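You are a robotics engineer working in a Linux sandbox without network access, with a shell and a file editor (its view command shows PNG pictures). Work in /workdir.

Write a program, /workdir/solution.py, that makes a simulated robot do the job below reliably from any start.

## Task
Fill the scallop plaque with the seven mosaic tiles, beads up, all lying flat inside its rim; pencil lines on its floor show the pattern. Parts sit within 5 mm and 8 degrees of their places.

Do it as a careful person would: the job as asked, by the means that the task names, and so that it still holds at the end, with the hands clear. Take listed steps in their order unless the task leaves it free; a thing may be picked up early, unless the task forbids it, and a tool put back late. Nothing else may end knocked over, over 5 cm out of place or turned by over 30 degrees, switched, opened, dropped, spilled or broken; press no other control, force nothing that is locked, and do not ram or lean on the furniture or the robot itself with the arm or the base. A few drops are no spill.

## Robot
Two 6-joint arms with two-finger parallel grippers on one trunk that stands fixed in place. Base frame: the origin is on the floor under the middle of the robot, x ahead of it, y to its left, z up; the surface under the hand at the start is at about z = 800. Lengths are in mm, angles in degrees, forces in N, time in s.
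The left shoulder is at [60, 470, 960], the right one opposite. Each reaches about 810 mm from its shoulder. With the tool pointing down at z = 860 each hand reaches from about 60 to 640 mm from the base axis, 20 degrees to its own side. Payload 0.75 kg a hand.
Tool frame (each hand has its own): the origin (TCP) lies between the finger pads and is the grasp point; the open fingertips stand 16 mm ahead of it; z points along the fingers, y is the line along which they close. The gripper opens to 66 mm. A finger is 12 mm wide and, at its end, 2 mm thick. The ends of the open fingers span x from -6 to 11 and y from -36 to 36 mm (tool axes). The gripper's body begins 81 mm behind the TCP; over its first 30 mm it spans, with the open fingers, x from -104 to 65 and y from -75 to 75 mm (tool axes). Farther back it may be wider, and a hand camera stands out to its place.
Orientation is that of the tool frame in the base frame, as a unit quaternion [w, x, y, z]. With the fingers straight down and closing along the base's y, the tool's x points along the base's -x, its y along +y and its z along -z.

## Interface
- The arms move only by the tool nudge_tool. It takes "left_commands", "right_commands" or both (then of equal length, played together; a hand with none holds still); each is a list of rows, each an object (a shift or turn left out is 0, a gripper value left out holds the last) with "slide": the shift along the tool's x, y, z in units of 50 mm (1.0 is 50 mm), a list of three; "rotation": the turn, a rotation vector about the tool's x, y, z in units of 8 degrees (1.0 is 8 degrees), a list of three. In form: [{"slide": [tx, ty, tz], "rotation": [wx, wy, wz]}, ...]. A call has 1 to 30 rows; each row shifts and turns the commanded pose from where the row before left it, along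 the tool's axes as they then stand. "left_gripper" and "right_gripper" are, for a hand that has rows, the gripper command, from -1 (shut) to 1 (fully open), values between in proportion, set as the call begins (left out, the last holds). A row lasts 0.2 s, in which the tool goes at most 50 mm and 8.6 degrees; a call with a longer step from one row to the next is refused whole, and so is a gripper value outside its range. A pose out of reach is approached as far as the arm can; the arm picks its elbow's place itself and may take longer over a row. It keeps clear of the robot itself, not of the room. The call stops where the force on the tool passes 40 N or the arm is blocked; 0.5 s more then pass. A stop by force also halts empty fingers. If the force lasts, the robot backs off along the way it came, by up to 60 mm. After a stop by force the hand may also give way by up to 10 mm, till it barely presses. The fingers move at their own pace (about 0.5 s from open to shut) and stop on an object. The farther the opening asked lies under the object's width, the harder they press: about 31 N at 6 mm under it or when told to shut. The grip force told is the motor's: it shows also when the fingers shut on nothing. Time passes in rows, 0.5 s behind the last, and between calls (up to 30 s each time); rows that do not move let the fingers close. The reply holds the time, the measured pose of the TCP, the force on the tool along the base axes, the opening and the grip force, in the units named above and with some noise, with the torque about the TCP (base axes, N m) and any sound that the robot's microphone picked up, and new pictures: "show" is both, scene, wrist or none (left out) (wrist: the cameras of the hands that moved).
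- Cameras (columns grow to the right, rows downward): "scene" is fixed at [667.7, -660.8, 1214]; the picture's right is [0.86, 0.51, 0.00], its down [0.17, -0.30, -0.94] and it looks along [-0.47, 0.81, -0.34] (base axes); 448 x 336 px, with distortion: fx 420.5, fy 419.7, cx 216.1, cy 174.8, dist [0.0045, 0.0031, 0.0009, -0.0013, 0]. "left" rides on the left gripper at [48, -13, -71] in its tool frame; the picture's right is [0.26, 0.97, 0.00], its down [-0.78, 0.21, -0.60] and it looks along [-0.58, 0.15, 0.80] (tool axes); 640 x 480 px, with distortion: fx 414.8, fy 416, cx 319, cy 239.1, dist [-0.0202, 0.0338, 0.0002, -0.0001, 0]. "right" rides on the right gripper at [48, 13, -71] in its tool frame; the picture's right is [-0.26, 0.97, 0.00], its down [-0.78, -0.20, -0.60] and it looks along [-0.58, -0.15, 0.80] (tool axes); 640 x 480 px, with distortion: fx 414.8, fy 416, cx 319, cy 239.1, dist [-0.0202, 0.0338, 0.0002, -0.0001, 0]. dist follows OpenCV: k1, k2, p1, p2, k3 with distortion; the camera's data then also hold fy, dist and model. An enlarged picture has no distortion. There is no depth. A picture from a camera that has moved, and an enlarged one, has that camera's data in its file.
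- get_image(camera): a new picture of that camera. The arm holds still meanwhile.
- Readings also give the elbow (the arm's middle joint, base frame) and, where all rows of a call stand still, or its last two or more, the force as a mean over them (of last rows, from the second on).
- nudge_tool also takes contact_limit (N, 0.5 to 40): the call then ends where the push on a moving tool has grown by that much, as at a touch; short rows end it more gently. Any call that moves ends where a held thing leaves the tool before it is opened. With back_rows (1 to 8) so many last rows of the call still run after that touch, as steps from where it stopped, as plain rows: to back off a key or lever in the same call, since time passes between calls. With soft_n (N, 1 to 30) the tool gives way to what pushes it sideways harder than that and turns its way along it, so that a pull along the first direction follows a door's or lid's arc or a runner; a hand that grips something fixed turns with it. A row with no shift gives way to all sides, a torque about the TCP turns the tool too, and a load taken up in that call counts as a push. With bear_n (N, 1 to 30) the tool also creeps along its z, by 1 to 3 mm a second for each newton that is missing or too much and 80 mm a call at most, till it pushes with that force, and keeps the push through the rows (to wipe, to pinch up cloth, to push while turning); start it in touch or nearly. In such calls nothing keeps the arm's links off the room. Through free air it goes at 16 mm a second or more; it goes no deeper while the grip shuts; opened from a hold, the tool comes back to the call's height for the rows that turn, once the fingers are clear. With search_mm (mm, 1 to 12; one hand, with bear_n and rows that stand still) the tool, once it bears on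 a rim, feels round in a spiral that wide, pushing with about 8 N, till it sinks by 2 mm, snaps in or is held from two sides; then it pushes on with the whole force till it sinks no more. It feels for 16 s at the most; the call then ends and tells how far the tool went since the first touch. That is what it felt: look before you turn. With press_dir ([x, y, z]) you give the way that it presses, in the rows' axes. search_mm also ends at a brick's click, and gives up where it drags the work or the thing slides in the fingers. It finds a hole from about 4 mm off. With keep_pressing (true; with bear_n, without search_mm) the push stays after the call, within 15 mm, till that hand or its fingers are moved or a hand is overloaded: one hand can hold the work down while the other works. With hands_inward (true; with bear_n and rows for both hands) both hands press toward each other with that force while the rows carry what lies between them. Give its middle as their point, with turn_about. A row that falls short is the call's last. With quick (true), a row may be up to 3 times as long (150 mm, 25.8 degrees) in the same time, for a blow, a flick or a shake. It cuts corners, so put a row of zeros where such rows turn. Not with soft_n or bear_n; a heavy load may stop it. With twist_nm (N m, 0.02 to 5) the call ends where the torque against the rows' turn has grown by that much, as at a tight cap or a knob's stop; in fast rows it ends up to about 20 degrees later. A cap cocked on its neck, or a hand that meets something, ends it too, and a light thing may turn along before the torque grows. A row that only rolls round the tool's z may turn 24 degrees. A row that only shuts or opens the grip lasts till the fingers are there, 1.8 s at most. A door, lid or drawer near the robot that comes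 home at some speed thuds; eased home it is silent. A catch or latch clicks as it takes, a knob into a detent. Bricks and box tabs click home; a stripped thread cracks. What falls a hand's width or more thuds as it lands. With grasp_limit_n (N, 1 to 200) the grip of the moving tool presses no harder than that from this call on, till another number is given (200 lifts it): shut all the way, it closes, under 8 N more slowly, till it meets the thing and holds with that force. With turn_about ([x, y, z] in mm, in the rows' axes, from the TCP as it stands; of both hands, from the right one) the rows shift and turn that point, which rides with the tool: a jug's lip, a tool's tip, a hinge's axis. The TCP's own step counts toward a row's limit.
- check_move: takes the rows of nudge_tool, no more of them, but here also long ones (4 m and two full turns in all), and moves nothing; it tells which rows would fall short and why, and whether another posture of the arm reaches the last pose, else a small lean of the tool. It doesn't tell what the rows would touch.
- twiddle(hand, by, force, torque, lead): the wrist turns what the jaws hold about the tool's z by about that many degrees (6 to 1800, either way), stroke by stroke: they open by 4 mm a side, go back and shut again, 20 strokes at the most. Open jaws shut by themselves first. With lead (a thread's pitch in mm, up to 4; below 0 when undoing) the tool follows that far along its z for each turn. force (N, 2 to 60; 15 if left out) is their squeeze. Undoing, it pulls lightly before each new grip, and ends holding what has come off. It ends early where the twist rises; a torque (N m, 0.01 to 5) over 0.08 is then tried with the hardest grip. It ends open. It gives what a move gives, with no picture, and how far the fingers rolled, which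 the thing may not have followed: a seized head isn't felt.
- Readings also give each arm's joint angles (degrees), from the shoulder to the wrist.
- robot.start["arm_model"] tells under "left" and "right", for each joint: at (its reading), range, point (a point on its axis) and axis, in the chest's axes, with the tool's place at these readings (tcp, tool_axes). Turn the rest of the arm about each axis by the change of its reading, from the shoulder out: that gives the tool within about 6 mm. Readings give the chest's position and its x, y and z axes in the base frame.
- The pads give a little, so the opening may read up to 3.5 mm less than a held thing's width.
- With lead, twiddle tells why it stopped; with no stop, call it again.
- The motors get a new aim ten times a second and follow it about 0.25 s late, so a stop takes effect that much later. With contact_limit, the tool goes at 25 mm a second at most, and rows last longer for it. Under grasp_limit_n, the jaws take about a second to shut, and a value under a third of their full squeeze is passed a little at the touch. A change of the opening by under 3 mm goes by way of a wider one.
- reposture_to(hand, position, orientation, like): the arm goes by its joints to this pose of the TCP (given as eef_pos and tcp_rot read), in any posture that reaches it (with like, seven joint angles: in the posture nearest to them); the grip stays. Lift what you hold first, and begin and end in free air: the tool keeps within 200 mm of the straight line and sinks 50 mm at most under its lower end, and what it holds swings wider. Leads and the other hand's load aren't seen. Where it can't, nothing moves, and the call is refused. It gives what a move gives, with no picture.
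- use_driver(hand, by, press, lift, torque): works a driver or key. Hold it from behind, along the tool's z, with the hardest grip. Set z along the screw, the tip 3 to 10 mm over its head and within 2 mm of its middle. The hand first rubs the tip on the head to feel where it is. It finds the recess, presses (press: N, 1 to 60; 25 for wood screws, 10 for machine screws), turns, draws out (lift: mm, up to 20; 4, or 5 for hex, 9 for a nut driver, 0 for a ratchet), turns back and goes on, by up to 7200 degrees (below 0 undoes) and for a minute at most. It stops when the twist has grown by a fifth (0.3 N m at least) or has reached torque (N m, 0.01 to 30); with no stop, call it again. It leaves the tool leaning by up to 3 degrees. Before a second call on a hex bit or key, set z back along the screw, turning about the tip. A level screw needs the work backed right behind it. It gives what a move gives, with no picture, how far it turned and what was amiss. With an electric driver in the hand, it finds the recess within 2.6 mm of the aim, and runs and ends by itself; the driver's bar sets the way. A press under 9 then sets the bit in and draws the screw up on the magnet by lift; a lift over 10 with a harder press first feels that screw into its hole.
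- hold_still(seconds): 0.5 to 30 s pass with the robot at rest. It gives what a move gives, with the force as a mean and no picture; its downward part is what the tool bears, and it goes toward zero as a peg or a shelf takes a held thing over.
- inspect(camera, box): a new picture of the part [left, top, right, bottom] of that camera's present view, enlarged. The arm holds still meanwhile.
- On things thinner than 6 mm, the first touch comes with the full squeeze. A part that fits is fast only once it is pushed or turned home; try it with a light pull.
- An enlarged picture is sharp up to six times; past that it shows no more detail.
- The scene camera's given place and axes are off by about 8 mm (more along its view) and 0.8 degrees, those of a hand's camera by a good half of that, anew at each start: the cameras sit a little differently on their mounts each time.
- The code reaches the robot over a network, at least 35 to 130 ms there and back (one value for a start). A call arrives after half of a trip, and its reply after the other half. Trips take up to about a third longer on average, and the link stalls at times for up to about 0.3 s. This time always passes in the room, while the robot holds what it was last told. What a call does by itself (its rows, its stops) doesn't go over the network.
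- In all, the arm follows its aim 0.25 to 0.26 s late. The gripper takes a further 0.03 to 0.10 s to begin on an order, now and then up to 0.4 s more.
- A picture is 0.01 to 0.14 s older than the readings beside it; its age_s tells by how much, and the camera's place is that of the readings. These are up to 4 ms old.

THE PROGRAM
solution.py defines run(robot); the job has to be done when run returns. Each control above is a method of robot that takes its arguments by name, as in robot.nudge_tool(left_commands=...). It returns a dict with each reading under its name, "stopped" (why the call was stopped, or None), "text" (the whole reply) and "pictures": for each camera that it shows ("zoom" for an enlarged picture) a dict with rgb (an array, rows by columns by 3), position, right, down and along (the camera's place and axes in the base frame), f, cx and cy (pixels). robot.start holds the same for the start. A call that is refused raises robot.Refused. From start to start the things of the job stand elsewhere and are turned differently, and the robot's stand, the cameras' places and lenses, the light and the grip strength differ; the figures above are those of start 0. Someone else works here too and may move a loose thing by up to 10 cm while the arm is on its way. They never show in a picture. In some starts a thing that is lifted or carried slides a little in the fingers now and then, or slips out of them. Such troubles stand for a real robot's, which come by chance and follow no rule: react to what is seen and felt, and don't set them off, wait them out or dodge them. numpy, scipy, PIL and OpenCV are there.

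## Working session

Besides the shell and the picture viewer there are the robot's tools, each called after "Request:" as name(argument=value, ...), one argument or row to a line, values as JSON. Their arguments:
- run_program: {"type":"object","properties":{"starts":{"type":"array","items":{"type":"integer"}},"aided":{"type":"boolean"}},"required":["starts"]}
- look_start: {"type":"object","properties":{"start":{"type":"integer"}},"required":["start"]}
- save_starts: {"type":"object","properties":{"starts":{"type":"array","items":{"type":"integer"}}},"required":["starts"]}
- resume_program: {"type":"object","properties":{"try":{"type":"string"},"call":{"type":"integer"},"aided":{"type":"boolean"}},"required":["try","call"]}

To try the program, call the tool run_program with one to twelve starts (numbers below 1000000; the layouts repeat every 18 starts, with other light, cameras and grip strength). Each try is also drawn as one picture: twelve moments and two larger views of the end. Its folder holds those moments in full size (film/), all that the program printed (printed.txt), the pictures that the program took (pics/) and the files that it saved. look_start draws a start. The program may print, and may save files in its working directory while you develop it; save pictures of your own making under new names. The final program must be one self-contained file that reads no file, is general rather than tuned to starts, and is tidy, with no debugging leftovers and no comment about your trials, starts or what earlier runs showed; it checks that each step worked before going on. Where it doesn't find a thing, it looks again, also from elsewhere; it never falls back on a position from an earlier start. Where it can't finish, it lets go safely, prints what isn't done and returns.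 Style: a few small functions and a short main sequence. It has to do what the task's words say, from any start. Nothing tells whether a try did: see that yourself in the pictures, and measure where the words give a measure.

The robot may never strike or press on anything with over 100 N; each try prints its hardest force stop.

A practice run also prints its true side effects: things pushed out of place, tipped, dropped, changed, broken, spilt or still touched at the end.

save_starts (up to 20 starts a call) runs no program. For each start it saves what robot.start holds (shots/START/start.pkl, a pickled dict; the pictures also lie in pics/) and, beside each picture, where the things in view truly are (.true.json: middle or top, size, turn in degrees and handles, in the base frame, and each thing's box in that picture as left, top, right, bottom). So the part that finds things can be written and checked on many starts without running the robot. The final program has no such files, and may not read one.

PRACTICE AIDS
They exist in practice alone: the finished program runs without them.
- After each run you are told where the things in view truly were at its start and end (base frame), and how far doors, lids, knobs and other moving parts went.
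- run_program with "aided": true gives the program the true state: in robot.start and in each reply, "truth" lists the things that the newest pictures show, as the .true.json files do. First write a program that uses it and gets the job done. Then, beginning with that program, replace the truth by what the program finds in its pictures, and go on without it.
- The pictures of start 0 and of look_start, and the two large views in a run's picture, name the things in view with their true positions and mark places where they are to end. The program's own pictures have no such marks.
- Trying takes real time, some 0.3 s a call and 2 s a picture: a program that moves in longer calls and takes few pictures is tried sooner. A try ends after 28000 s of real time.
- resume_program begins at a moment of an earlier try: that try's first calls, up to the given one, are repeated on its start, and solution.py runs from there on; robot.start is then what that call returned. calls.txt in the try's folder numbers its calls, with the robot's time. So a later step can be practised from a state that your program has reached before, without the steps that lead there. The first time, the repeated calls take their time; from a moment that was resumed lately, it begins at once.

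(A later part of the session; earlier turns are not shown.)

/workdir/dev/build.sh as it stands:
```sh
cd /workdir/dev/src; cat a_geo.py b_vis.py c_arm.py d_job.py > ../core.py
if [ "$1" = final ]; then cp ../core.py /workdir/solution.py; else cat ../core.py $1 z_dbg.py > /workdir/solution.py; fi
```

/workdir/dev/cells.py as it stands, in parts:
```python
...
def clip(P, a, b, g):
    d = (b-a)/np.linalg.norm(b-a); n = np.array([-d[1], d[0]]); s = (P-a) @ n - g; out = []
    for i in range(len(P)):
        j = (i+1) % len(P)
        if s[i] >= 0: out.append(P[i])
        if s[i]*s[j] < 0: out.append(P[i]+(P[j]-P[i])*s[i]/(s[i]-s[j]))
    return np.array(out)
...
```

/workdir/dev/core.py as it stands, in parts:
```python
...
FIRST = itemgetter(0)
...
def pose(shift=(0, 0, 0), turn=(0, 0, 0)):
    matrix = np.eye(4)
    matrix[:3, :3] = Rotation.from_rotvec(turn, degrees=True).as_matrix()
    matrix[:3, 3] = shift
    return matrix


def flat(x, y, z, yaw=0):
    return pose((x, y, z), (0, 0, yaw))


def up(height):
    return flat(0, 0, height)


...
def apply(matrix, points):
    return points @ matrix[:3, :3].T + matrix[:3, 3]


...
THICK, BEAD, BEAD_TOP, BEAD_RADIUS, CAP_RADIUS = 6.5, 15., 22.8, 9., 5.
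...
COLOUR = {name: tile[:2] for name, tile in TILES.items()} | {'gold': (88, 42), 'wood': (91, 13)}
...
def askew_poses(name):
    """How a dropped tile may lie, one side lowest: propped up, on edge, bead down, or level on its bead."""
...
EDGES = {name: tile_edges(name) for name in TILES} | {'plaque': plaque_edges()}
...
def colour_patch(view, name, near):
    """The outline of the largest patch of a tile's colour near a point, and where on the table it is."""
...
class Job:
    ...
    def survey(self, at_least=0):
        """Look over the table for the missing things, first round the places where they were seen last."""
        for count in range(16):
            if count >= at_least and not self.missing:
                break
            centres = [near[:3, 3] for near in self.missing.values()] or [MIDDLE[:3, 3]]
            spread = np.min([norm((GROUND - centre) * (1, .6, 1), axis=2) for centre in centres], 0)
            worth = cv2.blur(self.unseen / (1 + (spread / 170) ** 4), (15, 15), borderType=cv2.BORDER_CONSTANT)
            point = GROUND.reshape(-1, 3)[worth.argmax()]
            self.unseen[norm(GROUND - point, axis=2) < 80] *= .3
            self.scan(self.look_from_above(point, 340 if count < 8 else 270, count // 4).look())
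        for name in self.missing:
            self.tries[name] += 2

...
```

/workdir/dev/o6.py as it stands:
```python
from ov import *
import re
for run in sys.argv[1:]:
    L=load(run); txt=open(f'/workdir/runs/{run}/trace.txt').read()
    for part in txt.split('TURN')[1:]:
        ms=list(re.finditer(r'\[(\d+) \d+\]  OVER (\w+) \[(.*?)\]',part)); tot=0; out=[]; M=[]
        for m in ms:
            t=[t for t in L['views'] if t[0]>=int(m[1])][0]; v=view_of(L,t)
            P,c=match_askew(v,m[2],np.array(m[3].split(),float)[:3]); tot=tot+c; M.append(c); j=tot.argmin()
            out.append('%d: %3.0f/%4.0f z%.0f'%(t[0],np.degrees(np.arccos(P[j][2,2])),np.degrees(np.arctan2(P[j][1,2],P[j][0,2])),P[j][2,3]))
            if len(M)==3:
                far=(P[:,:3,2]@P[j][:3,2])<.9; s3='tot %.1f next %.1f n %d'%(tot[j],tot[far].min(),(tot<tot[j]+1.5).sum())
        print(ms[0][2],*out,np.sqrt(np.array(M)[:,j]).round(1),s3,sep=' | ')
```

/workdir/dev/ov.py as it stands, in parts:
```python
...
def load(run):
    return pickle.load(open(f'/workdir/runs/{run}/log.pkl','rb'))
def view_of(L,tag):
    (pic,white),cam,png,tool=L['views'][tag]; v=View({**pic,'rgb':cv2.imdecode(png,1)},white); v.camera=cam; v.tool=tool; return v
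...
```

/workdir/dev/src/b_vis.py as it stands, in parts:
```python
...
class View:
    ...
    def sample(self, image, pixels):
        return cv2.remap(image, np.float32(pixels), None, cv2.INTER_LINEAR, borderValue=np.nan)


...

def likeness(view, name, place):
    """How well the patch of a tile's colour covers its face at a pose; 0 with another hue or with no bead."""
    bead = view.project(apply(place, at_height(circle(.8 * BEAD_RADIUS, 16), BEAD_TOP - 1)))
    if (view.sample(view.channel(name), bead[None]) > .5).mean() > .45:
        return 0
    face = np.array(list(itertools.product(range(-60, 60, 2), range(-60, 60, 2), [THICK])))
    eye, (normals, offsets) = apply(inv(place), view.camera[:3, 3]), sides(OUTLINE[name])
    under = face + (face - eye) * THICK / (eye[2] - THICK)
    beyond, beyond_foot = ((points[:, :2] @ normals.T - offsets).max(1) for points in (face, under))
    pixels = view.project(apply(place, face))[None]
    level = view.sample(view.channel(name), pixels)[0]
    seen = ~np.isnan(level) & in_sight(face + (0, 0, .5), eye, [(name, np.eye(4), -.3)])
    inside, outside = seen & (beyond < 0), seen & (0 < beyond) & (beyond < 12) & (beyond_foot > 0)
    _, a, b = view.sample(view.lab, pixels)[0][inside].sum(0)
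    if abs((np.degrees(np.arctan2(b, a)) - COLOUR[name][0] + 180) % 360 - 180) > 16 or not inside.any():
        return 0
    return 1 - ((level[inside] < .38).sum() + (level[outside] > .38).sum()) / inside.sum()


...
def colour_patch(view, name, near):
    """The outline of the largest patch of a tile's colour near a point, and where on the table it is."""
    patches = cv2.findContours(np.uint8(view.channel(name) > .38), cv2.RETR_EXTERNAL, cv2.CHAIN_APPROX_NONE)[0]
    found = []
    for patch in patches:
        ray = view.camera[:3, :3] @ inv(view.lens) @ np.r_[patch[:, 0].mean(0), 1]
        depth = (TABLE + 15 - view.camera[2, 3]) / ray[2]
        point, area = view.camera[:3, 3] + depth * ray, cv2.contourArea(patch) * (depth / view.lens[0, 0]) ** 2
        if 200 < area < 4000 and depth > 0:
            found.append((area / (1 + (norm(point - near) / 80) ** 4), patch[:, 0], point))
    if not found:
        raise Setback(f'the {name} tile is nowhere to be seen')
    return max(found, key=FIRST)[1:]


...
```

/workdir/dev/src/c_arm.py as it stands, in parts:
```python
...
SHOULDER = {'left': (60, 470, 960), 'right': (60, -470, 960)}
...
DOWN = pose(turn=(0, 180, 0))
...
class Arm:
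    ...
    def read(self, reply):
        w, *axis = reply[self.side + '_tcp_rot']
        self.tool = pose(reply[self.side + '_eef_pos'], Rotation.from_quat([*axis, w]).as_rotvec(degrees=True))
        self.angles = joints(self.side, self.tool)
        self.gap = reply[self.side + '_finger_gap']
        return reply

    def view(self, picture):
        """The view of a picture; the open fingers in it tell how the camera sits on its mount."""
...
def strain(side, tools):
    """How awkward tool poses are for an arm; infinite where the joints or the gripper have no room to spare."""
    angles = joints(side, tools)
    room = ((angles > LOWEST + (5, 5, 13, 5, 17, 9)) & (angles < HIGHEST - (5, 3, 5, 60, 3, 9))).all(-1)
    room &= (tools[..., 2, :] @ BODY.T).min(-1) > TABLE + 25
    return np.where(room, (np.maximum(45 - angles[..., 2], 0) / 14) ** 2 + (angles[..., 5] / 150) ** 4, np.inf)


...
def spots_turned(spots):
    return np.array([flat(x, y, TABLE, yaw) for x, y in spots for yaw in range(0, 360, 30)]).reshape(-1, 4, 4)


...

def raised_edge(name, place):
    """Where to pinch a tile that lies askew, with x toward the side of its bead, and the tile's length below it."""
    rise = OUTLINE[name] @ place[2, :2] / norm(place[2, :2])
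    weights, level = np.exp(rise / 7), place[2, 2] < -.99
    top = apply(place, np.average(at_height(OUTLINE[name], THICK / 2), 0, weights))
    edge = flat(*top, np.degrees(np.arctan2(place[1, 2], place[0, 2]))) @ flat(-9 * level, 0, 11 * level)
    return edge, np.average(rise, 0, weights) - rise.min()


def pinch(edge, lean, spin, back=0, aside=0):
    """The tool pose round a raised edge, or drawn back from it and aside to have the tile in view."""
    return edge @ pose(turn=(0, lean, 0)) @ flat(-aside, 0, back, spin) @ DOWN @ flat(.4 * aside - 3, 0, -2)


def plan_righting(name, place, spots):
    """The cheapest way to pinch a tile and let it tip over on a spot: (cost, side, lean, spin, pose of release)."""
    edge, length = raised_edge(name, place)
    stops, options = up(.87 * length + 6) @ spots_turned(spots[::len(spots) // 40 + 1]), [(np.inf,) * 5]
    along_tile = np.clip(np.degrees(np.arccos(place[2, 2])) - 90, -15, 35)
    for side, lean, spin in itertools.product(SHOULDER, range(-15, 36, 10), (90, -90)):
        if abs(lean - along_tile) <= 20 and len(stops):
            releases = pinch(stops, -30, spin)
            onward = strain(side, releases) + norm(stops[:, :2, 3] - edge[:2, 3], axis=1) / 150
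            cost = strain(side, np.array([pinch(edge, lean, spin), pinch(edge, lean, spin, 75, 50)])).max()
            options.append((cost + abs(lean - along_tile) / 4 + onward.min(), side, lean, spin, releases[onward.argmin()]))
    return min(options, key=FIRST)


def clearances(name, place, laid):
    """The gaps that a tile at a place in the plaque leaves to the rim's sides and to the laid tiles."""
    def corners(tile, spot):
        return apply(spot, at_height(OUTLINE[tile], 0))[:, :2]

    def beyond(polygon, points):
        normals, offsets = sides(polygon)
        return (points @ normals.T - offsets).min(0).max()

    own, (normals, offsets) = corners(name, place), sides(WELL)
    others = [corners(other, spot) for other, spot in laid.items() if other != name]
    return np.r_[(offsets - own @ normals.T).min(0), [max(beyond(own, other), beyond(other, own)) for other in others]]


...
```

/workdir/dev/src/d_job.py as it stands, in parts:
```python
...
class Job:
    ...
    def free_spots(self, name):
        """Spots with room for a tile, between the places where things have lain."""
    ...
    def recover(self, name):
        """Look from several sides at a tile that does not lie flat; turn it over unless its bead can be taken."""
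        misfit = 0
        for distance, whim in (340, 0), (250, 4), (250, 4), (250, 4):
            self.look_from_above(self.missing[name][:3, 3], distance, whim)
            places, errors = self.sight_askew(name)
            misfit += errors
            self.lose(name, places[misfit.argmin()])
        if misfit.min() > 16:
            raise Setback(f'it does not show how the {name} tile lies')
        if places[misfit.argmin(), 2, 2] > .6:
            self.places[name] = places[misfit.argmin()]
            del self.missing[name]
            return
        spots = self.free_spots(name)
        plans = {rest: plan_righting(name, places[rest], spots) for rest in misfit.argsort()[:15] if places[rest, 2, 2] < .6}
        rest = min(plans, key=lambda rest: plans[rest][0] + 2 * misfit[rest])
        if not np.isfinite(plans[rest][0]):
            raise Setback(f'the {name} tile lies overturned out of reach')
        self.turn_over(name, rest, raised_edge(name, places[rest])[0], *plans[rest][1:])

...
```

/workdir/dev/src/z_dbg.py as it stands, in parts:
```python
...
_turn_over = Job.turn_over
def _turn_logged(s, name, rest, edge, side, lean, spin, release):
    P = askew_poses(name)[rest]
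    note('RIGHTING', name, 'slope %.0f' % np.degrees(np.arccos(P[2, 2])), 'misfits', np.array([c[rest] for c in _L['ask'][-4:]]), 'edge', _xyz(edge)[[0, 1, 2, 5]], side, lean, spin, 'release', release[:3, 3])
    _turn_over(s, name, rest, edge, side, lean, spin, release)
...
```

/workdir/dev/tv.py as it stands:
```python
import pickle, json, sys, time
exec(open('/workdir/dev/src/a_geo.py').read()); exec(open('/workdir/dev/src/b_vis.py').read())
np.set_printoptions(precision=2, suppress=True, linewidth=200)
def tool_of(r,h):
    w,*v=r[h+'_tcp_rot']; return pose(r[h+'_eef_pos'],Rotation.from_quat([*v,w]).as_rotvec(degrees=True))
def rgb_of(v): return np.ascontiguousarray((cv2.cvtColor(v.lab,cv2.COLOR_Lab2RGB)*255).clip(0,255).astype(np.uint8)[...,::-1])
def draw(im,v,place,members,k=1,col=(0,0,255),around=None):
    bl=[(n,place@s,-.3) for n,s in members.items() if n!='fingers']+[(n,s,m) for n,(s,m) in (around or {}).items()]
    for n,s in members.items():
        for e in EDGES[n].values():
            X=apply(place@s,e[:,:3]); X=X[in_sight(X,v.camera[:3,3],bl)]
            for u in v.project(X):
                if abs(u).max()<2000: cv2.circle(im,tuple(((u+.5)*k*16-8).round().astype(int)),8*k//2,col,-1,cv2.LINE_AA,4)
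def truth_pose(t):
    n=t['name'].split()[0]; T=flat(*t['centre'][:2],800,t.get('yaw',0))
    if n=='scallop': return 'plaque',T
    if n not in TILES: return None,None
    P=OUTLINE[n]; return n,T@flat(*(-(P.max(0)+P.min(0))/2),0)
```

View /workdir/dev/v.png

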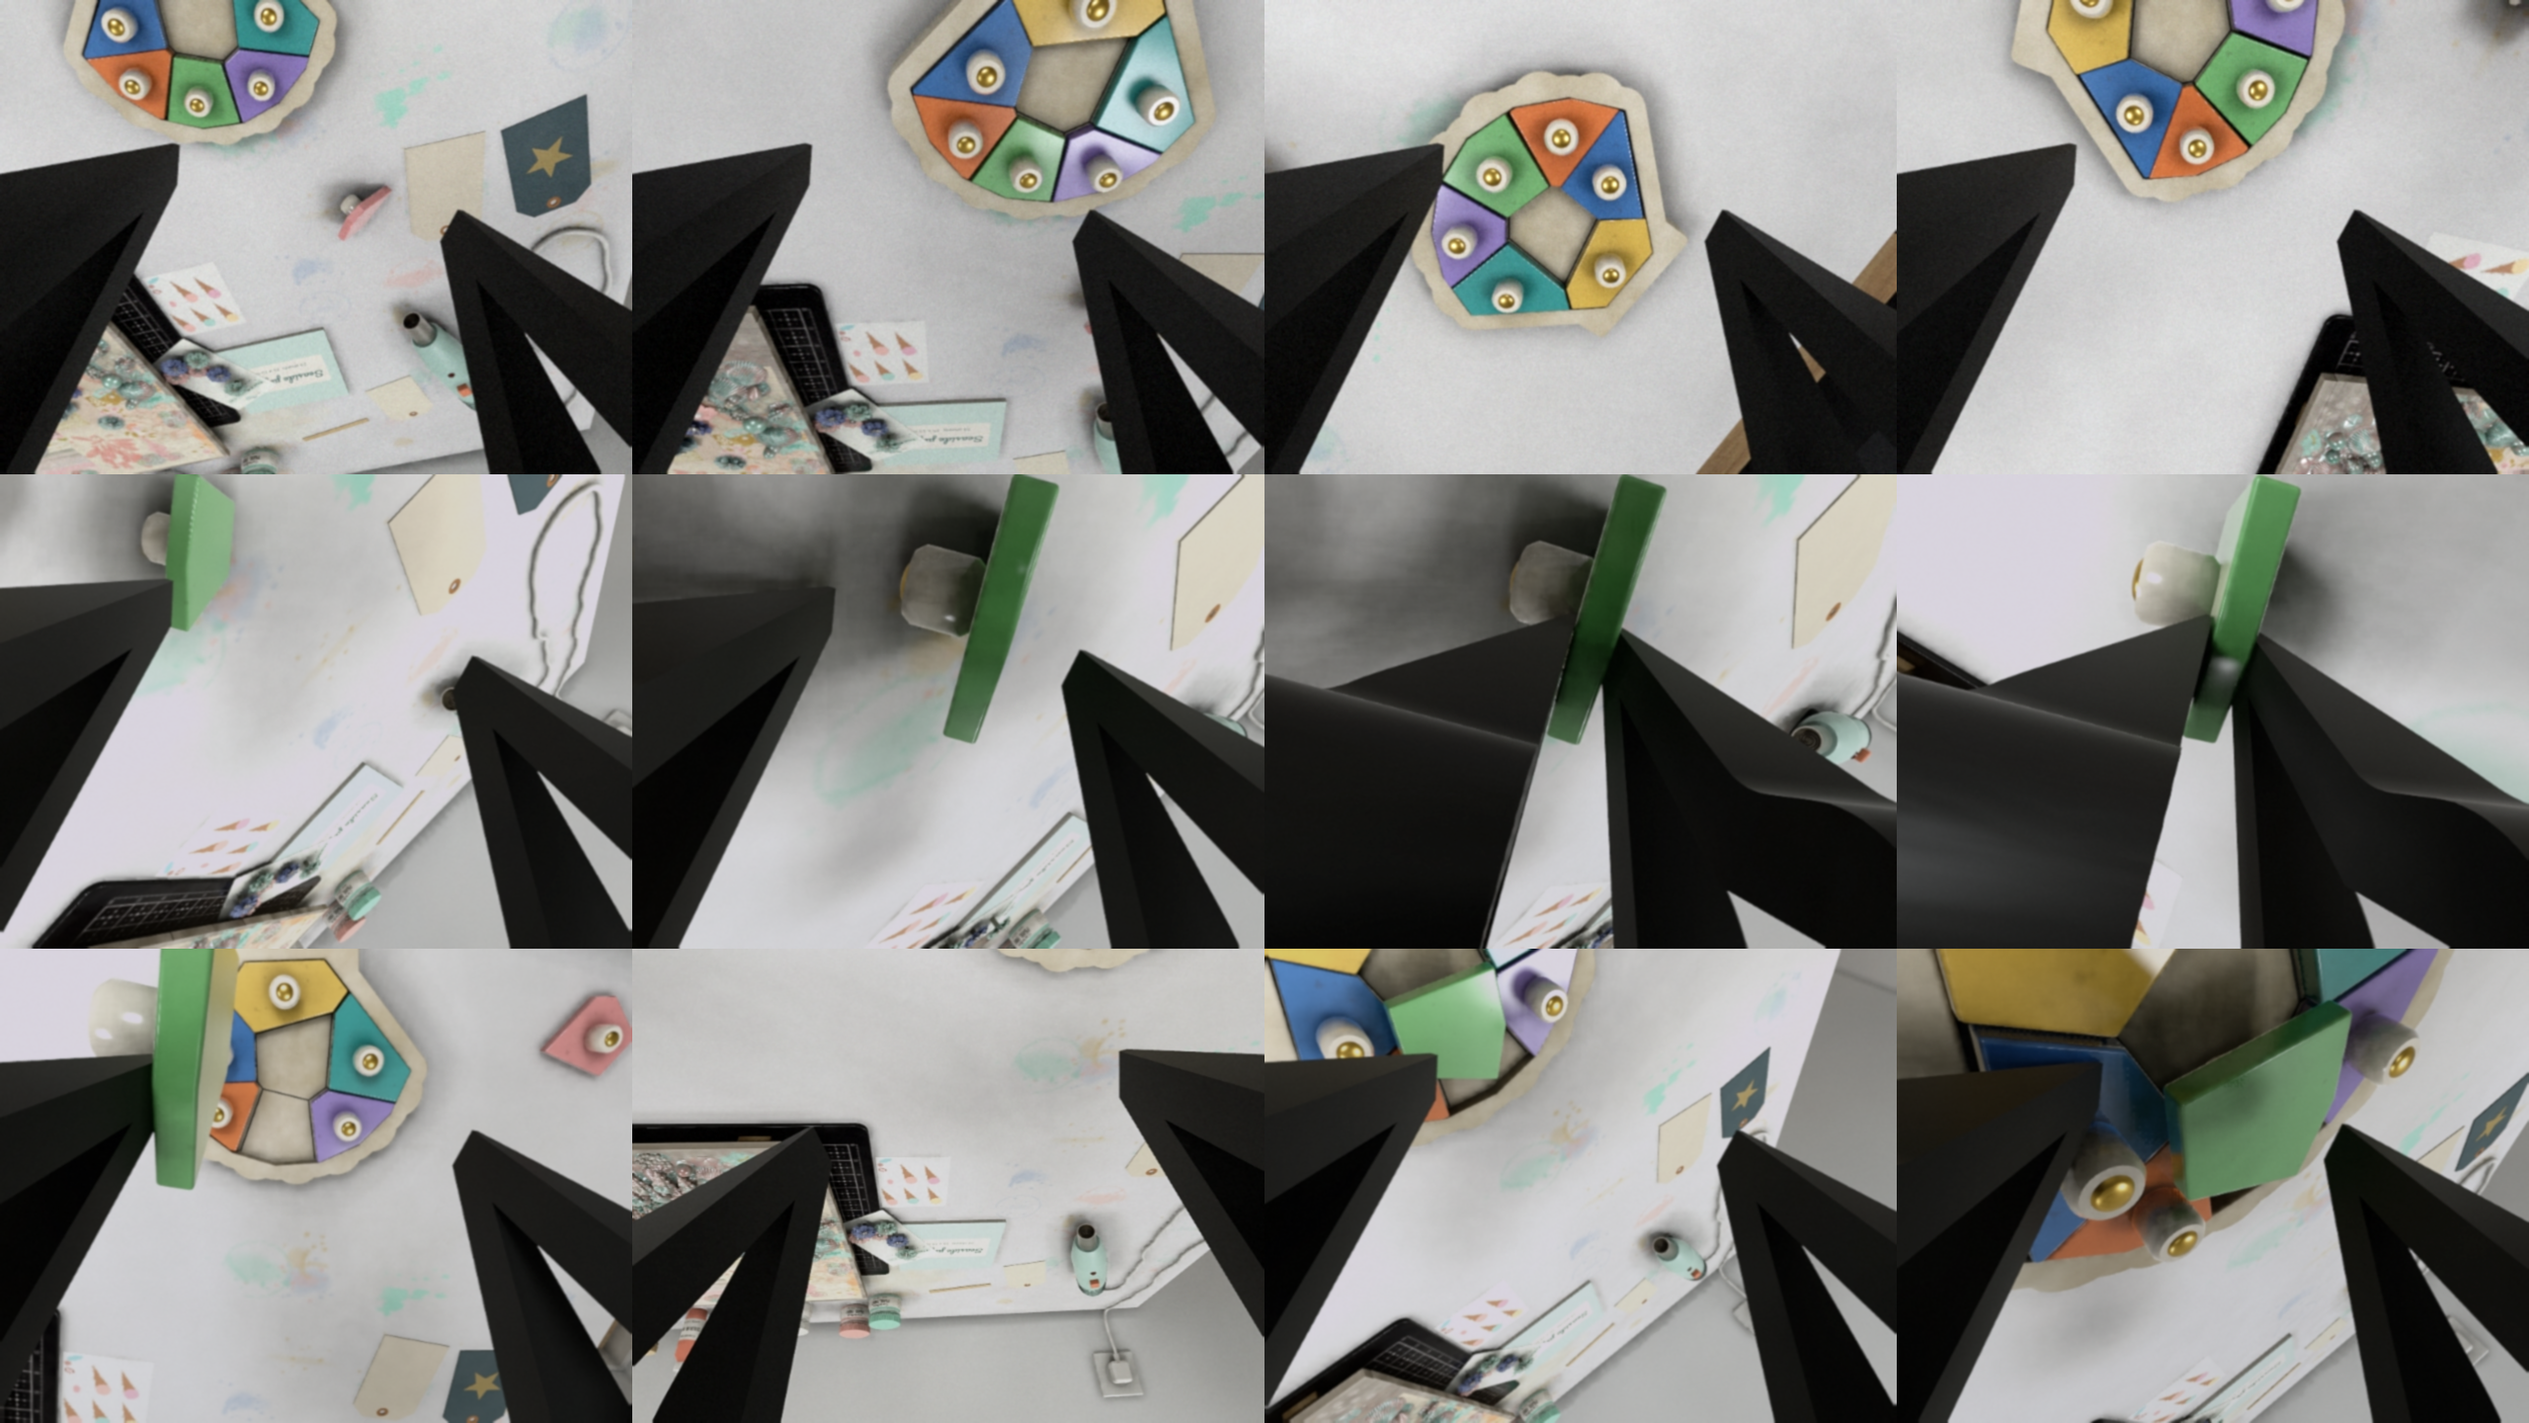

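```bash
cd /workdir/dev; python3 - <<'EOF'
p='src/b_vis.py'; s=open(p).read()
s=s.replace('''def likeness(view, name, place):''','''def has_hue(name, colours):
    _, a, b = colours.sum(0)
    return len(colours) > 0 and abs((np.degrees(np.arctan2(b, a)) - COLOUR[name][0] + 180) % 360 - 180) <= 16


def likeness(view, name, place):''')
s=s.replace('''    _, a, b = view.sample(view.lab, pixels)[0][inside].sum(0)
    if abs((np.degrees(np.arctan2(b, a)) - COLOUR[name][0] + 180) % 360 - 180) > 16 or not inside.any():
''','''    if not has_hue(name, view.sample(view.lab, pixels)[0][inside]):
''')
s=s.replace('''        if 200 < area < 4000 and depth > 0:
''','''        if 200 < area < 4000 and depth > 0 and has_hue(name, view.lab[cv2.fillPoly(0 * view.chroma, [patch], 1) > 0]):
''')
open(p,'w').write(s)

p='src/c_arm.py'; s=open(p).read()
a=s.index('def raised_edge'); b=s.index('def clearances')
s=s[:a]+'''def raised_edge(name, place):
    """Where to pinch a tile lying askew, clear of its bead and with x toward it, and the tile's length below there."""
    outline, uphill, level = EDGES[name][name][:, :2], place[2, :2] / norm(place[2, :2]), place[2, 2] < -.99
    top = np.average(outline, 0, np.exp(outline @ uphill / 6))
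    top *= max(1, (BEAD_RADIUS + 16) / norm(top))
    edge = flat(*apply(place, np.r_[top, THICK / 2]), np.degrees(np.arctan2(place[1, 2], place[0, 2])))
    return edge @ flat(-9 * level, 0, 11 * level), ((top - outline) @ uphill).max()


def pinch(edge, lean, attitude, back=0, aside=0):
    """The tool pose round a raised edge, or drawn back from it and aside to have the tile in view."""
    return edge @ pose(turn=(0, lean, 0)) @ flat(-aside, 0, 0) @ attitude @ flat(.3 * aside - 3, 0, -2 - back)


def plan_righting(name, place, spots):
    """The cheapest way to pinch a tile and let it tip over on a spot: (cost, side, lean, attitude, pose of release)."""
    edge, length = raised_edge(name, place)
    stops, options = up(.87 * length + 6) @ spots_turned(spots[::len(spots) // 30 + 1]), [(np.inf,) * 5]
    along_tile = np.clip(np.degrees(np.arccos(place[2, 2])) - 90, -15, 35)
    for side, lean, tilt, spin in itertools.product(SHOULDER, range(-15, 36, 10), (0, 25, -25), (90, -90)):
        attitude = pose(turn=(tilt, 0, 0)) @ flat(0, 0, 0, spin) @ DOWN
        cost = strain(side, np.array([pinch(edge, lean, attitude), pinch(edge, lean, attitude, 75, 50)])).max()
        cost += abs(lean - along_tile) / 4 + abs(tilt) / 8
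        if np.isfinite(cost) and abs(lean - along_tile) <= 40 and len(stops):
            releases = pinch(stops, -30, attitude)
            onward = strain(side, releases) + norm(stops[:, :2, 3] - edge[:2, 3], axis=1) / 150
            options.append((cost + onward.min(), side, lean, attitude, releases[onward.argmin()]))
    return min(options, key=FIRST)


'''+s[b:]
open(p,'w').write(s)

p='src/d_job.py'; s=open(p).read()
s=s.replace('''        spots = self.free_spots(name)
        plans = {rest: plan_righting(name, places[rest], spots) for rest in misfit.argsort()[:15] if places[rest, 2, 2] < .6}
''','''        likely = np.flatnonzero((misfit < misfit.min() + 1.5) & (places[:, 2, 2] < .6))
        plans = {rest: plan_righting(name, places[rest], self.free_spots(name)) for rest in likely}
''')
s=s.replace("side, lean, spin, release","side, lean, attitude, release").replace("pinch(edge, lean, spin,","pinch(edge, lean, attitude,")
open(p,'w').write(s)
p='src/z_dbg.py'; s=open(p).read()
s=s.replace("side, lean, spin, 'release'","side, lean, spin[:3, 2].round(2), 'release'")
open(p,'w').write(s)
EOF
sh build.sh; python3 o6.py 020_start1 020_start4 020_start10 2>&1 | cut -c1-200 | head -50
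```

```text
yellow | 48:  90/-135 z819 | 50: 123/-130 z810 | 52: 105/-135 z824 | 54: 123/-130 z816 | 56: 105/-135 z809 | 58: 123/-130 z815 | [1.4 0.9 1.3 0.6 3.  1.2] | tot 4.3 next 7.9 n 3
teal | 192:  75/  15 z832 | 194: 124/-160 z809 | 196: 124/-160 z814 | 198: 124/-160 z817 | 200: 124/-160 z814 | 202: 124/-160 z810 | [1.6 1.4 1.2 0.9 1.7 1.7] | tot 6.0 next 12.2 n 1
purple | 467: 127/ -95 z811 | 469: 127/ -95 z814 | 471: 127/ -95 z816 | 473: 127/ -95 z816 | 475: 127/ -95 z818 | 477: 127/ -95 z812 | [1.1 0.7 0.8 0.6 1.4 1.5] | tot 2.4 next 17.0 n 2
orange | 609: 122/-140 z806 | 611: 122/-140 z811 | 613: 122/-140 z814 | 615: 122/-140 z810 | 617: 122/-140 z805 | 619: 122/-140 z808 | [1.5 0.8 1.2 1.  1.5 1.4] | tot 4.3 next 17.2 n 1
green | 754:  45/  95 z818 | 756:  45/  95 z814 | 758:  45/  95 z818 | 760:  45/  95 z818 | [0.8 0.7 0.6 0.8] | tot 1.4 next 4.2 n 1
Traceback (most recent call last):
  File "/workdir/dev/o6.py", line 9, in <module>
    P,c=match_askew(v,m[2],np.array(m[3].split(),float)[:3]); tot=tot+c; M.append(c); j=tot.argmin()
        ~~~~~~~~~~~^^^^^^^^^^^^^^^^^^^^^^^^^^^^^^^^^^^^^^^^^
  File "<string>", line 208, in match_askew
  File "<string>", line 202, in colour_patch
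tv.Setback: the pink tile is nowhere to be seen
```

```bash
cd /workdir/dev; cat > o8.py <<'EOF'
from ov import *
import re,time
bad=0;n=0
for run in sys.argv[1:]:
    L=load(run); txt=open(f'/workdir/runs/{run}/trace.txt').read()
    for m in re.finditer(r'\[(\d+) \d+\]  OVER (\w+) \[(.*?)\]',txt):
        t=[t for t in L['views'] if t[0]>=int(m[1])][0]; v=view_of(L,t); near=np.array(m[3].split(),float)[:3]; n+=1
        try:
            patch,point=colour_patch(v,m[2],near)
            if norm(point-near)>40: print(run,t,m[2],'other',near,point.round())
        except Setback as e:
            if not (m[2]=='pink' and run=='020_start1'): print(run,t,e)
print(n)
EOF
python3 o8.py 020_start1 020_start4 020_start7 020_start10 019_start1 019_start4
cat > o4.py <<'EOF'
exec(open('/workdir/dev/core.py').read())
import time
spots=np.array([(x,y) for x in range(250,500,20) for y in range(-100,-20,20)],float)
P=askew_poses('green'); per=len(P)//72
t0=time.time(); n=0
for xy in (300,100),(400,0),(450,200),(550,50),(550,300),(620,200),(300,-100),(480,-80):
    out=[]
    for yaw in range(0,72,6):
        p=plan_righting('green',flat(*xy,818)@P[yaw*per+8],spots); n+=1
        out.append('%s%d/%.0f'%(p[1][0],p[2],p[0]) if np.isfinite(p[0]) else '--')
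    print(xy,*out)
print((time.time()-t0)/n)
EOF
python3 o4.py
```

```text
020_start1 (851, 'left') pink other [471.  123.7 802.1] [627. 263. 815.]
020_start1 (876, 'left') pink other [466.6 139.  834.5] [632. 271. 815.]
020_start1 (889, 'left') pink other [467.4 135.3 804.9] [614. 271. 815.]
020_start1 (891, 'left') pink other [470.8 140.6 809.3] [620. 272. 815.]
020_start1 (918, 'left') pink other [466.1 139.2 833.1] [634. 268. 815.]
020_start1 (931, 'left') pink other [467.8 135.4 804.4] [615. 270. 815.]
020_start1 (935, 'left') pink other [466.3 139.1 832.8] [634. 269. 815.]
020_start1 (954, 'left') pink other [466.6 139.  834.8] [632. 271. 815.]
020_start1 (971, 'left') pink other [467.6 134.9 804.1] [613. 272. 815.]
020_start1 (975, 'left') pink other [470.2 143.4 808.6] [628. 268. 815.]
020_start1 (990, 'left') pink other [467.5 134.7 804.8] [614. 271. 815.]
020_start1 (992, 'left') pink other [470.2 147.  802.1] [631. 269. 815.]
020_start1 (1013, 'left') pink other [468.4 140.4 807.2] [622. 269. 815.]
020_start1 (1028, 'left') pink other [468.2 135.  803.6] [615. 269. 815.]
020_start1 (1030, 'left') pink other [470.7 142.3 808.7] [ 769. -122.  815.]
020_start1 (1055, 'left') pink other [466.7 138.7 835.4] [632. 270. 815.]
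020_start1 (1068, 'left') pink other [467.6 135.2 805. ] [615. 269. 815.]
020_start1 (1070, 'left') pink other [463.9 143.5 831.1] [ 771. -125.  815.]
020_start1 (1072, 'left') pink other [467.  139.  835.8] [633. 270. 815.]
019_start1 (191, 'left') teal other [560.4  40.4 853.4] [576.   5. 815.]
019_start1 (649, 'left') green other [386.1 241.5 849.7] [367. 253. 815.]
019_start4 (72, 'right') yellow other [443.9   3.  856.8] [420.  -5. 815.]
019_start4 (95, 'right') yellow other [429.   26.9 777.4] [402. -21. 815.]
019_start4 (97, 'right') yellow other [398.1 -39.3 844.9] [412. -15. 815.]
019_start4 (99, 'right') yellow other [407.5 -28.9 855.5] [421.  -5. 815.]
019_start4 (268, 'left') teal other [467.3  15.6 849.4] [447.  32. 815.]
019_start4 (315, 'left') blue other [337.4 241.8 858.4] [321. 223. 815.]
019_start4 (317, 'left') blue other [338.9 243.4 857.2] [326. 222. 815.]
019_start4 (319, 'left') blue other [340.4 249.5 866.7] [326. 228. 815.]
019_start4 (338, 'left') blue other [339.  243.  860.3] [326. 222. 815.]
019_start4 (340, 'left') blue other [338.7 245.1 858.9] [325. 223. 815.]
019_start4 (588, 'left') orange other [318.   -2.4 862.6] [312. -21. 815.]
341
(300, 100) l35/1 l35/1 l35/1 l35/1 l15/6 l25/4 l35/1 r35/1 l35/1 r35/1 r35/1 l35/2
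(400, 0) r25/7 l35/4 l35/1 l35/1 l25/3 l35/0 r35/0 r35/0 r25/3 r35/0 r35/0 r35/3
(450, 200) l25/4 l35/2 l35/2 l35/2 l25/4 l15/7 l35/2 l35/2 l35/2 l35/2 l25/5 l25/5
(550, 50) l-5/18 l5/13 l35/4 l35/1 l35/1 l35/1 l35/1 r35/3 r35/3 r35/4 -- --
(550, 300) l15/10 l35/6 l35/3 l35/3 l35/3 l25/5 l25/5 l35/2 l35/2 l35/3 l35/6 l15/10
(620, 200) l-5/18 l5/14 l35/5 l35/3 l35/2 l25/5 l35/2 l35/2 l35/5 l15/11 l-5/16 --
(300, -100) r35/0 r35/1 l35/0 l35/0 r35/0 r35/0 r35/0 r25/3 r15/5 r35/0 r35/0 r35/0
(480, -80) r15/9 r-5/11 l35/4 l35/3 l35/0 r35/0 r35/0 r25/3 r25/3 r35/0 r35/0 r35/3
0.034883320331573486
```

```bash
cd /workdir/dev; sed -i 's/if 200 < area < 4000 and depth > 0 and has_hue/if 200 < area < 4000 and norm(point - near) < 300 and has_hue/' src/b_vis.py; sh build.sh x_flip.py; sed -i 's/for count in range(16):/for count in range(4):/' ../solution.py; python3 -c "import ast;ast.parse(open('../solution.py').read())"
```

```text
(no output)
```

Request:
run_program(
  starts=[10,4,13,16],
)

```text
start 10: the program ran to its end; ended at 1619 s after 1132 calls; force stops 0; side effects: none; picture: runs/021_start10/film.png
truly, at the start (base frame, mm): scallop plaque middle [417.0, 123.0, 811.0], turned -99.0 degrees; yellow mosaic tile middle [382.0, -215.0, 812.0], turned 67.0 degrees; teal mosaic tile middle [525.0, -152.0, 812.0], turned -39.0 degrees; pink mosaic tile middle [405.0, 369.0, 812.0], turned 3.0 degrees; blue mosaic tile middle [619.0, 128.0, 812.0], turned 22.0 degrees; purple mosaic tile middle [407.0, -115.0, 812.0], turned -121.0 degrees; green mosaic tile middle [568.0, 218.0, 812.0], turned 22.0 degrees; orange mosaic tile middle [509.0, 359.0, 812.0], turned -121.0 degrees; dark tag with a powdered star middle [705.0, 345.0,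 801.0], turned -81.0 degrees; cream chipboard tag middle [705.0, 250.0, 801.0], turned -94.0 degrees
truly, at the end (base frame, mm): scallop plaque middle [417.0, 123.0, 811.0], turned -99.0 degrees; yellow mosaic tile middle [372.0, 129.0, 828.0], turned -99.0 degrees; teal mosaic tile middle [414.0, 176.0, 828.0], turned -99.0 degrees; pink mosaic tile middle [410.0, 126.0, 828.0], turned -99.0 degrees; blue mosaic tile middle [389.0, 74.0, 828.0], turned -99.0 degrees; purple mosaic tile middle [461.0, 158.0, 828.0], turned -98.0 degrees; green mosaic tile middle [453.0, 104.0, 828.0], turned -99.0 degrees; orange mosaic tile middle [439.0, 68.0, 828.0], turned -99.0 degrees; glue cap middle [610.0, -500.0, 813.0], turned -90.0 degrees; bottle of craft glue middle [676.0, -586.0, 887.0], turned -70.0 degrees; pearl middle [708.0, -496.0, 829.0], turned 18.0 degrees; pearl middle [707.0, -486.0, 823.0], turned 36.0 degrees; pearl middle [706.0, -522.0, 827.0], turned 71.0 degrees; white bowl of pearls middle [710.0, -504.0, 828.0], turned -90.0 degrees; silver filigree bead middle [711.0, -508.0, 825.0], turned 99.0 degrees; pearl middle [716.0, -480.0, 827.0], turned 66.0 degrees
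truly, parts that move: switch of the heat tool slides from 0 (shut) to 10 (open) mm: 0 at the start, 0 to 0 on the way, 0 at the end
dropped
the yellow tile is not where it was
dropped
the teal tile is not where it was
the teal tile is not where it was
dropped
the blue tile is not where it was
the blue tile is not where it was
the blue tile is not where it was
dropped
the blue tile is not where it was
dropped
the purple tile is not where it was
the purple tile is nowhere to be seen
dropped
the orange tile is not where it was
dropped
the green tile is not where it was
dropped
the pink tile is not where it was
the fingers missed the edge of the pink tile
All seven tiles are laid.
calls 1132 robot s 1619.2 real s 2630 cpu 220

start 4: the program ran to its end; ended at 1625 s after 1080 calls; force stops 0; side effects: mo pink broken; picture: runs/021_start4/film.png
truly, at the start (base frame, mm): scallop plaque middle [322.0, 81.0, 811.0], turned -75.0 degrees; yellow mosaic tile middle [266.0, -170.0, 812.0], turned -61.0 degrees; teal mosaic tile middle [389.0, -270.0, 812.0], turned -50.0 degrees; pink mosaic tile middle [255.0, 290.0, 812.0], turned 70.0 degrees; blue mosaic tile middle [411.0, 267.0, 812.0], turned -160.0 degrees; purple mosaic tile middle [362.0, -119.0, 812.0], turned 133.0 degrees; green mosaic tile middle [501.0, 114.0, 812.0], turned 41.0 degrees; orange mosaic tile middle [478.0, 350.0, 812.0], turned 90.0 degrees; cream chipboard tag middle [605.0, 250.0, 801.0], turned -94.0 degrees
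truly, at the end (base frame, mm): scallop plaque middle [322.0, 81.0, 811.0], turned -75.0 degrees; yellow mosaic tile middle [279.0, 69.0, 828.0], turned -74.0 degrees; teal mosaic tile middle [298.0, 128.0, 828.0], turned -74.0 degrees; pink mosaic tile middle [7746.0, -19398.0, -60011.0], turned 61.0 degrees; blue mosaic tile middle [317.0, 26.0, 828.0], turned -75.0 degrees; purple mosaic tile middle [348.0, 131.0, 828.0], turned -74.0 degrees; green mosaic tile middle [363.0, 77.0, 828.0], turned -75.0 degrees; orange mosaic tile middle [365.0, 41.0, 828.0], turned -75.0 degrees; glue cap middle [510.0, -500.0, 813.0], turned -90.0 degrees; bottle of craft glue middle [576.0, -586.0, 887.0], turned -70.0 degrees; silver filigree bead middle [592.0, -488.0, 828.0], turned 137.0 degrees; pearl middle [594.0, -511.0, 825.0], turned -19.0 degrees; pearl middle [594.0, -524.0, 827.0], turned 66.0 degrees; pearl middle [597.0, -500.0, 824.0], turned -10.0 degrees; pearl middle [608.0, -496.0, 829.0], turned 18.0 degrees; pearl middle [607.0, -486.0, 823.0], turned 36.0 degrees
truly, parts that move: switch of the heat tool slides from 0 (shut) to 10 (open) mm: 0 at the start, 0 to 0 on the way, 0 at the end
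the yellow tile is not where it was
dropped
the yellow tile is not where it was
dropped
the teal tile is not where it was
dropped
the teal tile is not where it was
the teal tile is not where it was
the teal tile needs another grasp
dropped
the blue tile is not where it was
dropped
the purple tile is not where it was
dropped
the orange tile is not where it was
dropped
the green tile is not where it was
the green tile is nowhere to be seen
the green tile is nowhere to be seen
the green tile is nowhere to be seen
the green tile is not where it was
dropped
the pink tile is not where it was
the pink tile is nowhere to be seen
the pink tile is nowhere to be seen
the pink tile is nowhere to be seen
the pink tile is nowhere to be seen
the pink tile is nowhere to be seen
the pink tile is nowhere to be seen
the pink tile is nowhere to be seen
the pink tile is nowhere to be seen
the pink tile is nowhere to be seen
the pink tile is nowhere to be seen
the pink tile is nowhere to be seen
Not done: these tiles are not in their cells: pink.
calls 1080 robot s 1625.1 real s 2621 cpu 241

start 13: the program ran to its end; ended at 1416 s after 978 calls; force stops 0; side effects: none; picture: runs/021_start13/film.png
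truly, at the start (base frame, mm): scallop plaque middle [395.0, 26.0, 811.0], turned -78.0 degrees; yellow mosaic tile middle [241.0, -15.0, 812.0], turned 102.0 degrees; teal mosaic tile middle [391.0, -260.0, 812.0], turned 174.0 degrees; pink mosaic tile middle [326.0, 378.0, 812.0], turned -146.0 degrees; blue mosaic tile middle [390.0, 278.0, 812.0], turned 156.0 degrees; purple mosaic tile middle [398.0, -146.0, 812.0], turned -25.0 degrees; green mosaic tile middle [291.0, 229.0, 812.0], turned -163.0 degrees; orange mosaic tile middle [497.0, 216.0, 812.0], turned 4.0 degrees; cream chipboard tag middle [605.0, 250.0, 801.0], turned -94.0 degrees; dark tag with a powdered star middle [605.0, 345.0, 801.0], turned -81.0 degrees; printed sheet of ice creams middle [662.0, -33.0, 801.0], its own corners [[613.0, 9.0, 800.0], [611.0, -71.0, 800.0], [711.0, -74.0, 800.0], [713.0, 6.0, 800.0]], 100% lying open; pale pink flower middle [698.0, -215.0, 827.0], turned -90.0 degrees
truly, at the end (base frame, mm): scallop plaque middle [395.0, 26.0, 811.0], turned -78.0 degrees; yellow mosaic tile middle [351.0, 16.0, 828.0], turned -78.0 degrees; teal mosaic tile middle [373.0, 75.0, 828.0], turned -78.0 degrees; pink mosaic tile middle [386.0, 27.0, 828.0], turned -78.0 degrees; blue mosaic tile middle [386.0, -29.0, 828.0], turned -78.0 degrees; purple mosaic tile middle [424.0, 75.0, 828.0], turned -78.0 degrees; green mosaic tile middle [434.0, 18.0, 828.0], turned -78.0 degrees; orange mosaic tile middle [434.0, -18.0, 828.0], turned -78.0 degrees; glue cap middle [510.0, -500.0, 813.0], turned -90.0 degrees; bottle of craft glue middle [576.0, -586.0, 887.0], turned -70.0 degrees; silver filigree bead middle [592.0, -488.0, 828.0], turned 137.0 degrees; pearl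 middle [594.0, -511.0, 825.0], turned -19.0 degrees; pearl middle [594.0, -524.0, 827.0], turned 66.0 degrees; pearl middle [597.0, -500.0, 824.0], turned -10.0 degrees; pearl middle [608.0, -496.0, 829.0], turned 18.0 degrees; pearl middle [607.0, -486.0, 823.0], turned 36.0 degrees
truly, parts that move: switch of the heat tool slides from 0 (shut) to 10 (open) mm: 0 at the start, 0 to 0 on the way, 0 at the end
dropped
the yellow tile is not where it was
dropped
the teal tile is not where it was
the teal tile is not where it was
the teal tile is not where it was
dropped
the teal tile is not where it was
the left arm was stopped: stopped in row 9 (left hand): the held thing left the tool; the commanded pose is now the measured one
the blue tile is not where it was
dropped
the blue tile is not where it was
the right arm was stopped: stopped in row 4 (right hand): the held thing left the tool; the commanded pose is now the measured one
the purple tile is not where it was
the purple tile does not sit in the fingers
the purple tile is not where it was
the purple tile needs another grasp
dropped
the orange tile is not where it was
dropped
the green tile is not where it was
dropped
the green tile is not where it was
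the green tile is not where it was
the green tile is not where it was
the left arm was stopped: stopped in row 6 (left hand): the held thing left the tool; the commanded pose is now the measured one
the pink tile is not where it was
dropped
the pink tile is not where it was
the green tile is not where it was
dropped
the purple tile is not where it was
the green tile needs another grasp
All seven tiles are laid.
calls 978 robot s 1416.4 real s 2399 cpu 212

start 16: the program ran to its end; ended at 1379 s after 961 calls; force stops 0; side effects: none; picture: runs/021_start16/film.png
truly, at the start (base frame, mm): scallop plaque middle [309.0, 118.0, 811.0], turned -85.0 degrees; yellow mosaic tile middle [428.0, -43.0, 812.0], turned -30.0 degrees; teal mosaic tile middle [257.0, -192.0, 812.0], turned -93.0 degrees; pink mosaic tile middle [272.0, 376.0, 812.0], turned -56.0 degrees; blue mosaic tile middle [483.0, 295.0, 812.0], turned 24.0 degrees; purple mosaic tile middle [325.0, -63.0, 812.0], turned -164.0 degrees; green mosaic tile middle [289.0, 286.0, 812.0], turned -44.0 degrees; orange mosaic tile middle [383.0, 353.0, 812.0], turned -80.0 degrees; dark tag with a powdered star middle [605.0, 345.0, 801.0], turned -81.0 degrees; printed sheet of ice creams middle [662.0, -33.0, 801.0], its own corners [[613.0, 9.0, 800.0], [611.0, -71.0, 800.0], [711.0, -74.0, 800.0], [713.0, 6.0, 800.0]], 100% lying open; cream chipboard tag middle [605.0, 250.0, 801.0], turned -94.0 degrees; pale pink flower middle [698.0, -215.0, 827.0], turned -90.0 degrees; periwinkle daisy middle [743.0, -100.0, 818.0], turned -61.0 degrees; mint daisy middle [746.0, -72.0, 813.0], turned -61.0 degrees
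truly, at the end (base frame, mm): scallop plaque middle [309.0, 117.0, 811.0], turned -85.0 degrees; yellow mosaic tile middle [264.0, 114.0, 828.0], turned -86.0 degrees; teal mosaic tile middle [294.0, 169.0, 828.0], turned -85.0 degrees; pink mosaic tile middle [300.0, 120.0, 828.0], turned -86.0 degrees; blue mosaic tile middle [293.0, 65.0, 828.0], turned -85.0 degrees; purple mosaic tile middle [345.0, 162.0, 828.0], turned -85.0 degrees; green mosaic tile middle [348.0, 106.0, 828.0], turned -85.0 degrees; orange mosaic tile middle [344.0, 70.0, 828.0], turned -86.0 degrees; glue cap middle [510.0, -500.0, 813.0], turned -90.0 degrees; bottle of craft glue middle [576.0, -586.0, 887.0], turned -70.0 degrees; silver filigree bead middle [592.0, -488.0, 828.0], turned 137.0 degrees; pearl middle [594.0, -511.0, 825.0], turned -19.0 degrees; pearl middle [594.0, -524.0, 827.0], turned 66.0 degrees; pearl middle [597.0, -500.0, 824.0], turned -10.0 degrees; pearl middle [608.0, -496.0, 829.0], turned 18.0 degrees; pearl middle [607.0, -486.0, 823.0], turned 36.0 degrees
truly, parts that move: switch of the heat tool slides from 0 (shut) to 10 (open) mm: 0 at the start, 0 to 0 on the way, 0 at the end
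dropped
the yellow tile is not where it was
dropped
the yellow tile is not where it was
dropped
the teal tile is not where it was
dropped
the blue tile is not where it was
dropped
the purple tile is not where it was
dropped
the purple tile is not where it was
dropped
the orange tile is not where it was
dropped
the orange tile is not where it was
the orange tile is not where it was
dropped
the green tile is not where it was
the green tile needs another grasp
the green tile needs another grasp
dropped
the green tile is not where it was
the green tile is not where it was
the green tile needs another grasp
the green tile is not where it was
dropped
the pink tile is not where it was
All seven tiles are laid.
calls 961 robot s 1379.4 real s 2352 cpu 215
```

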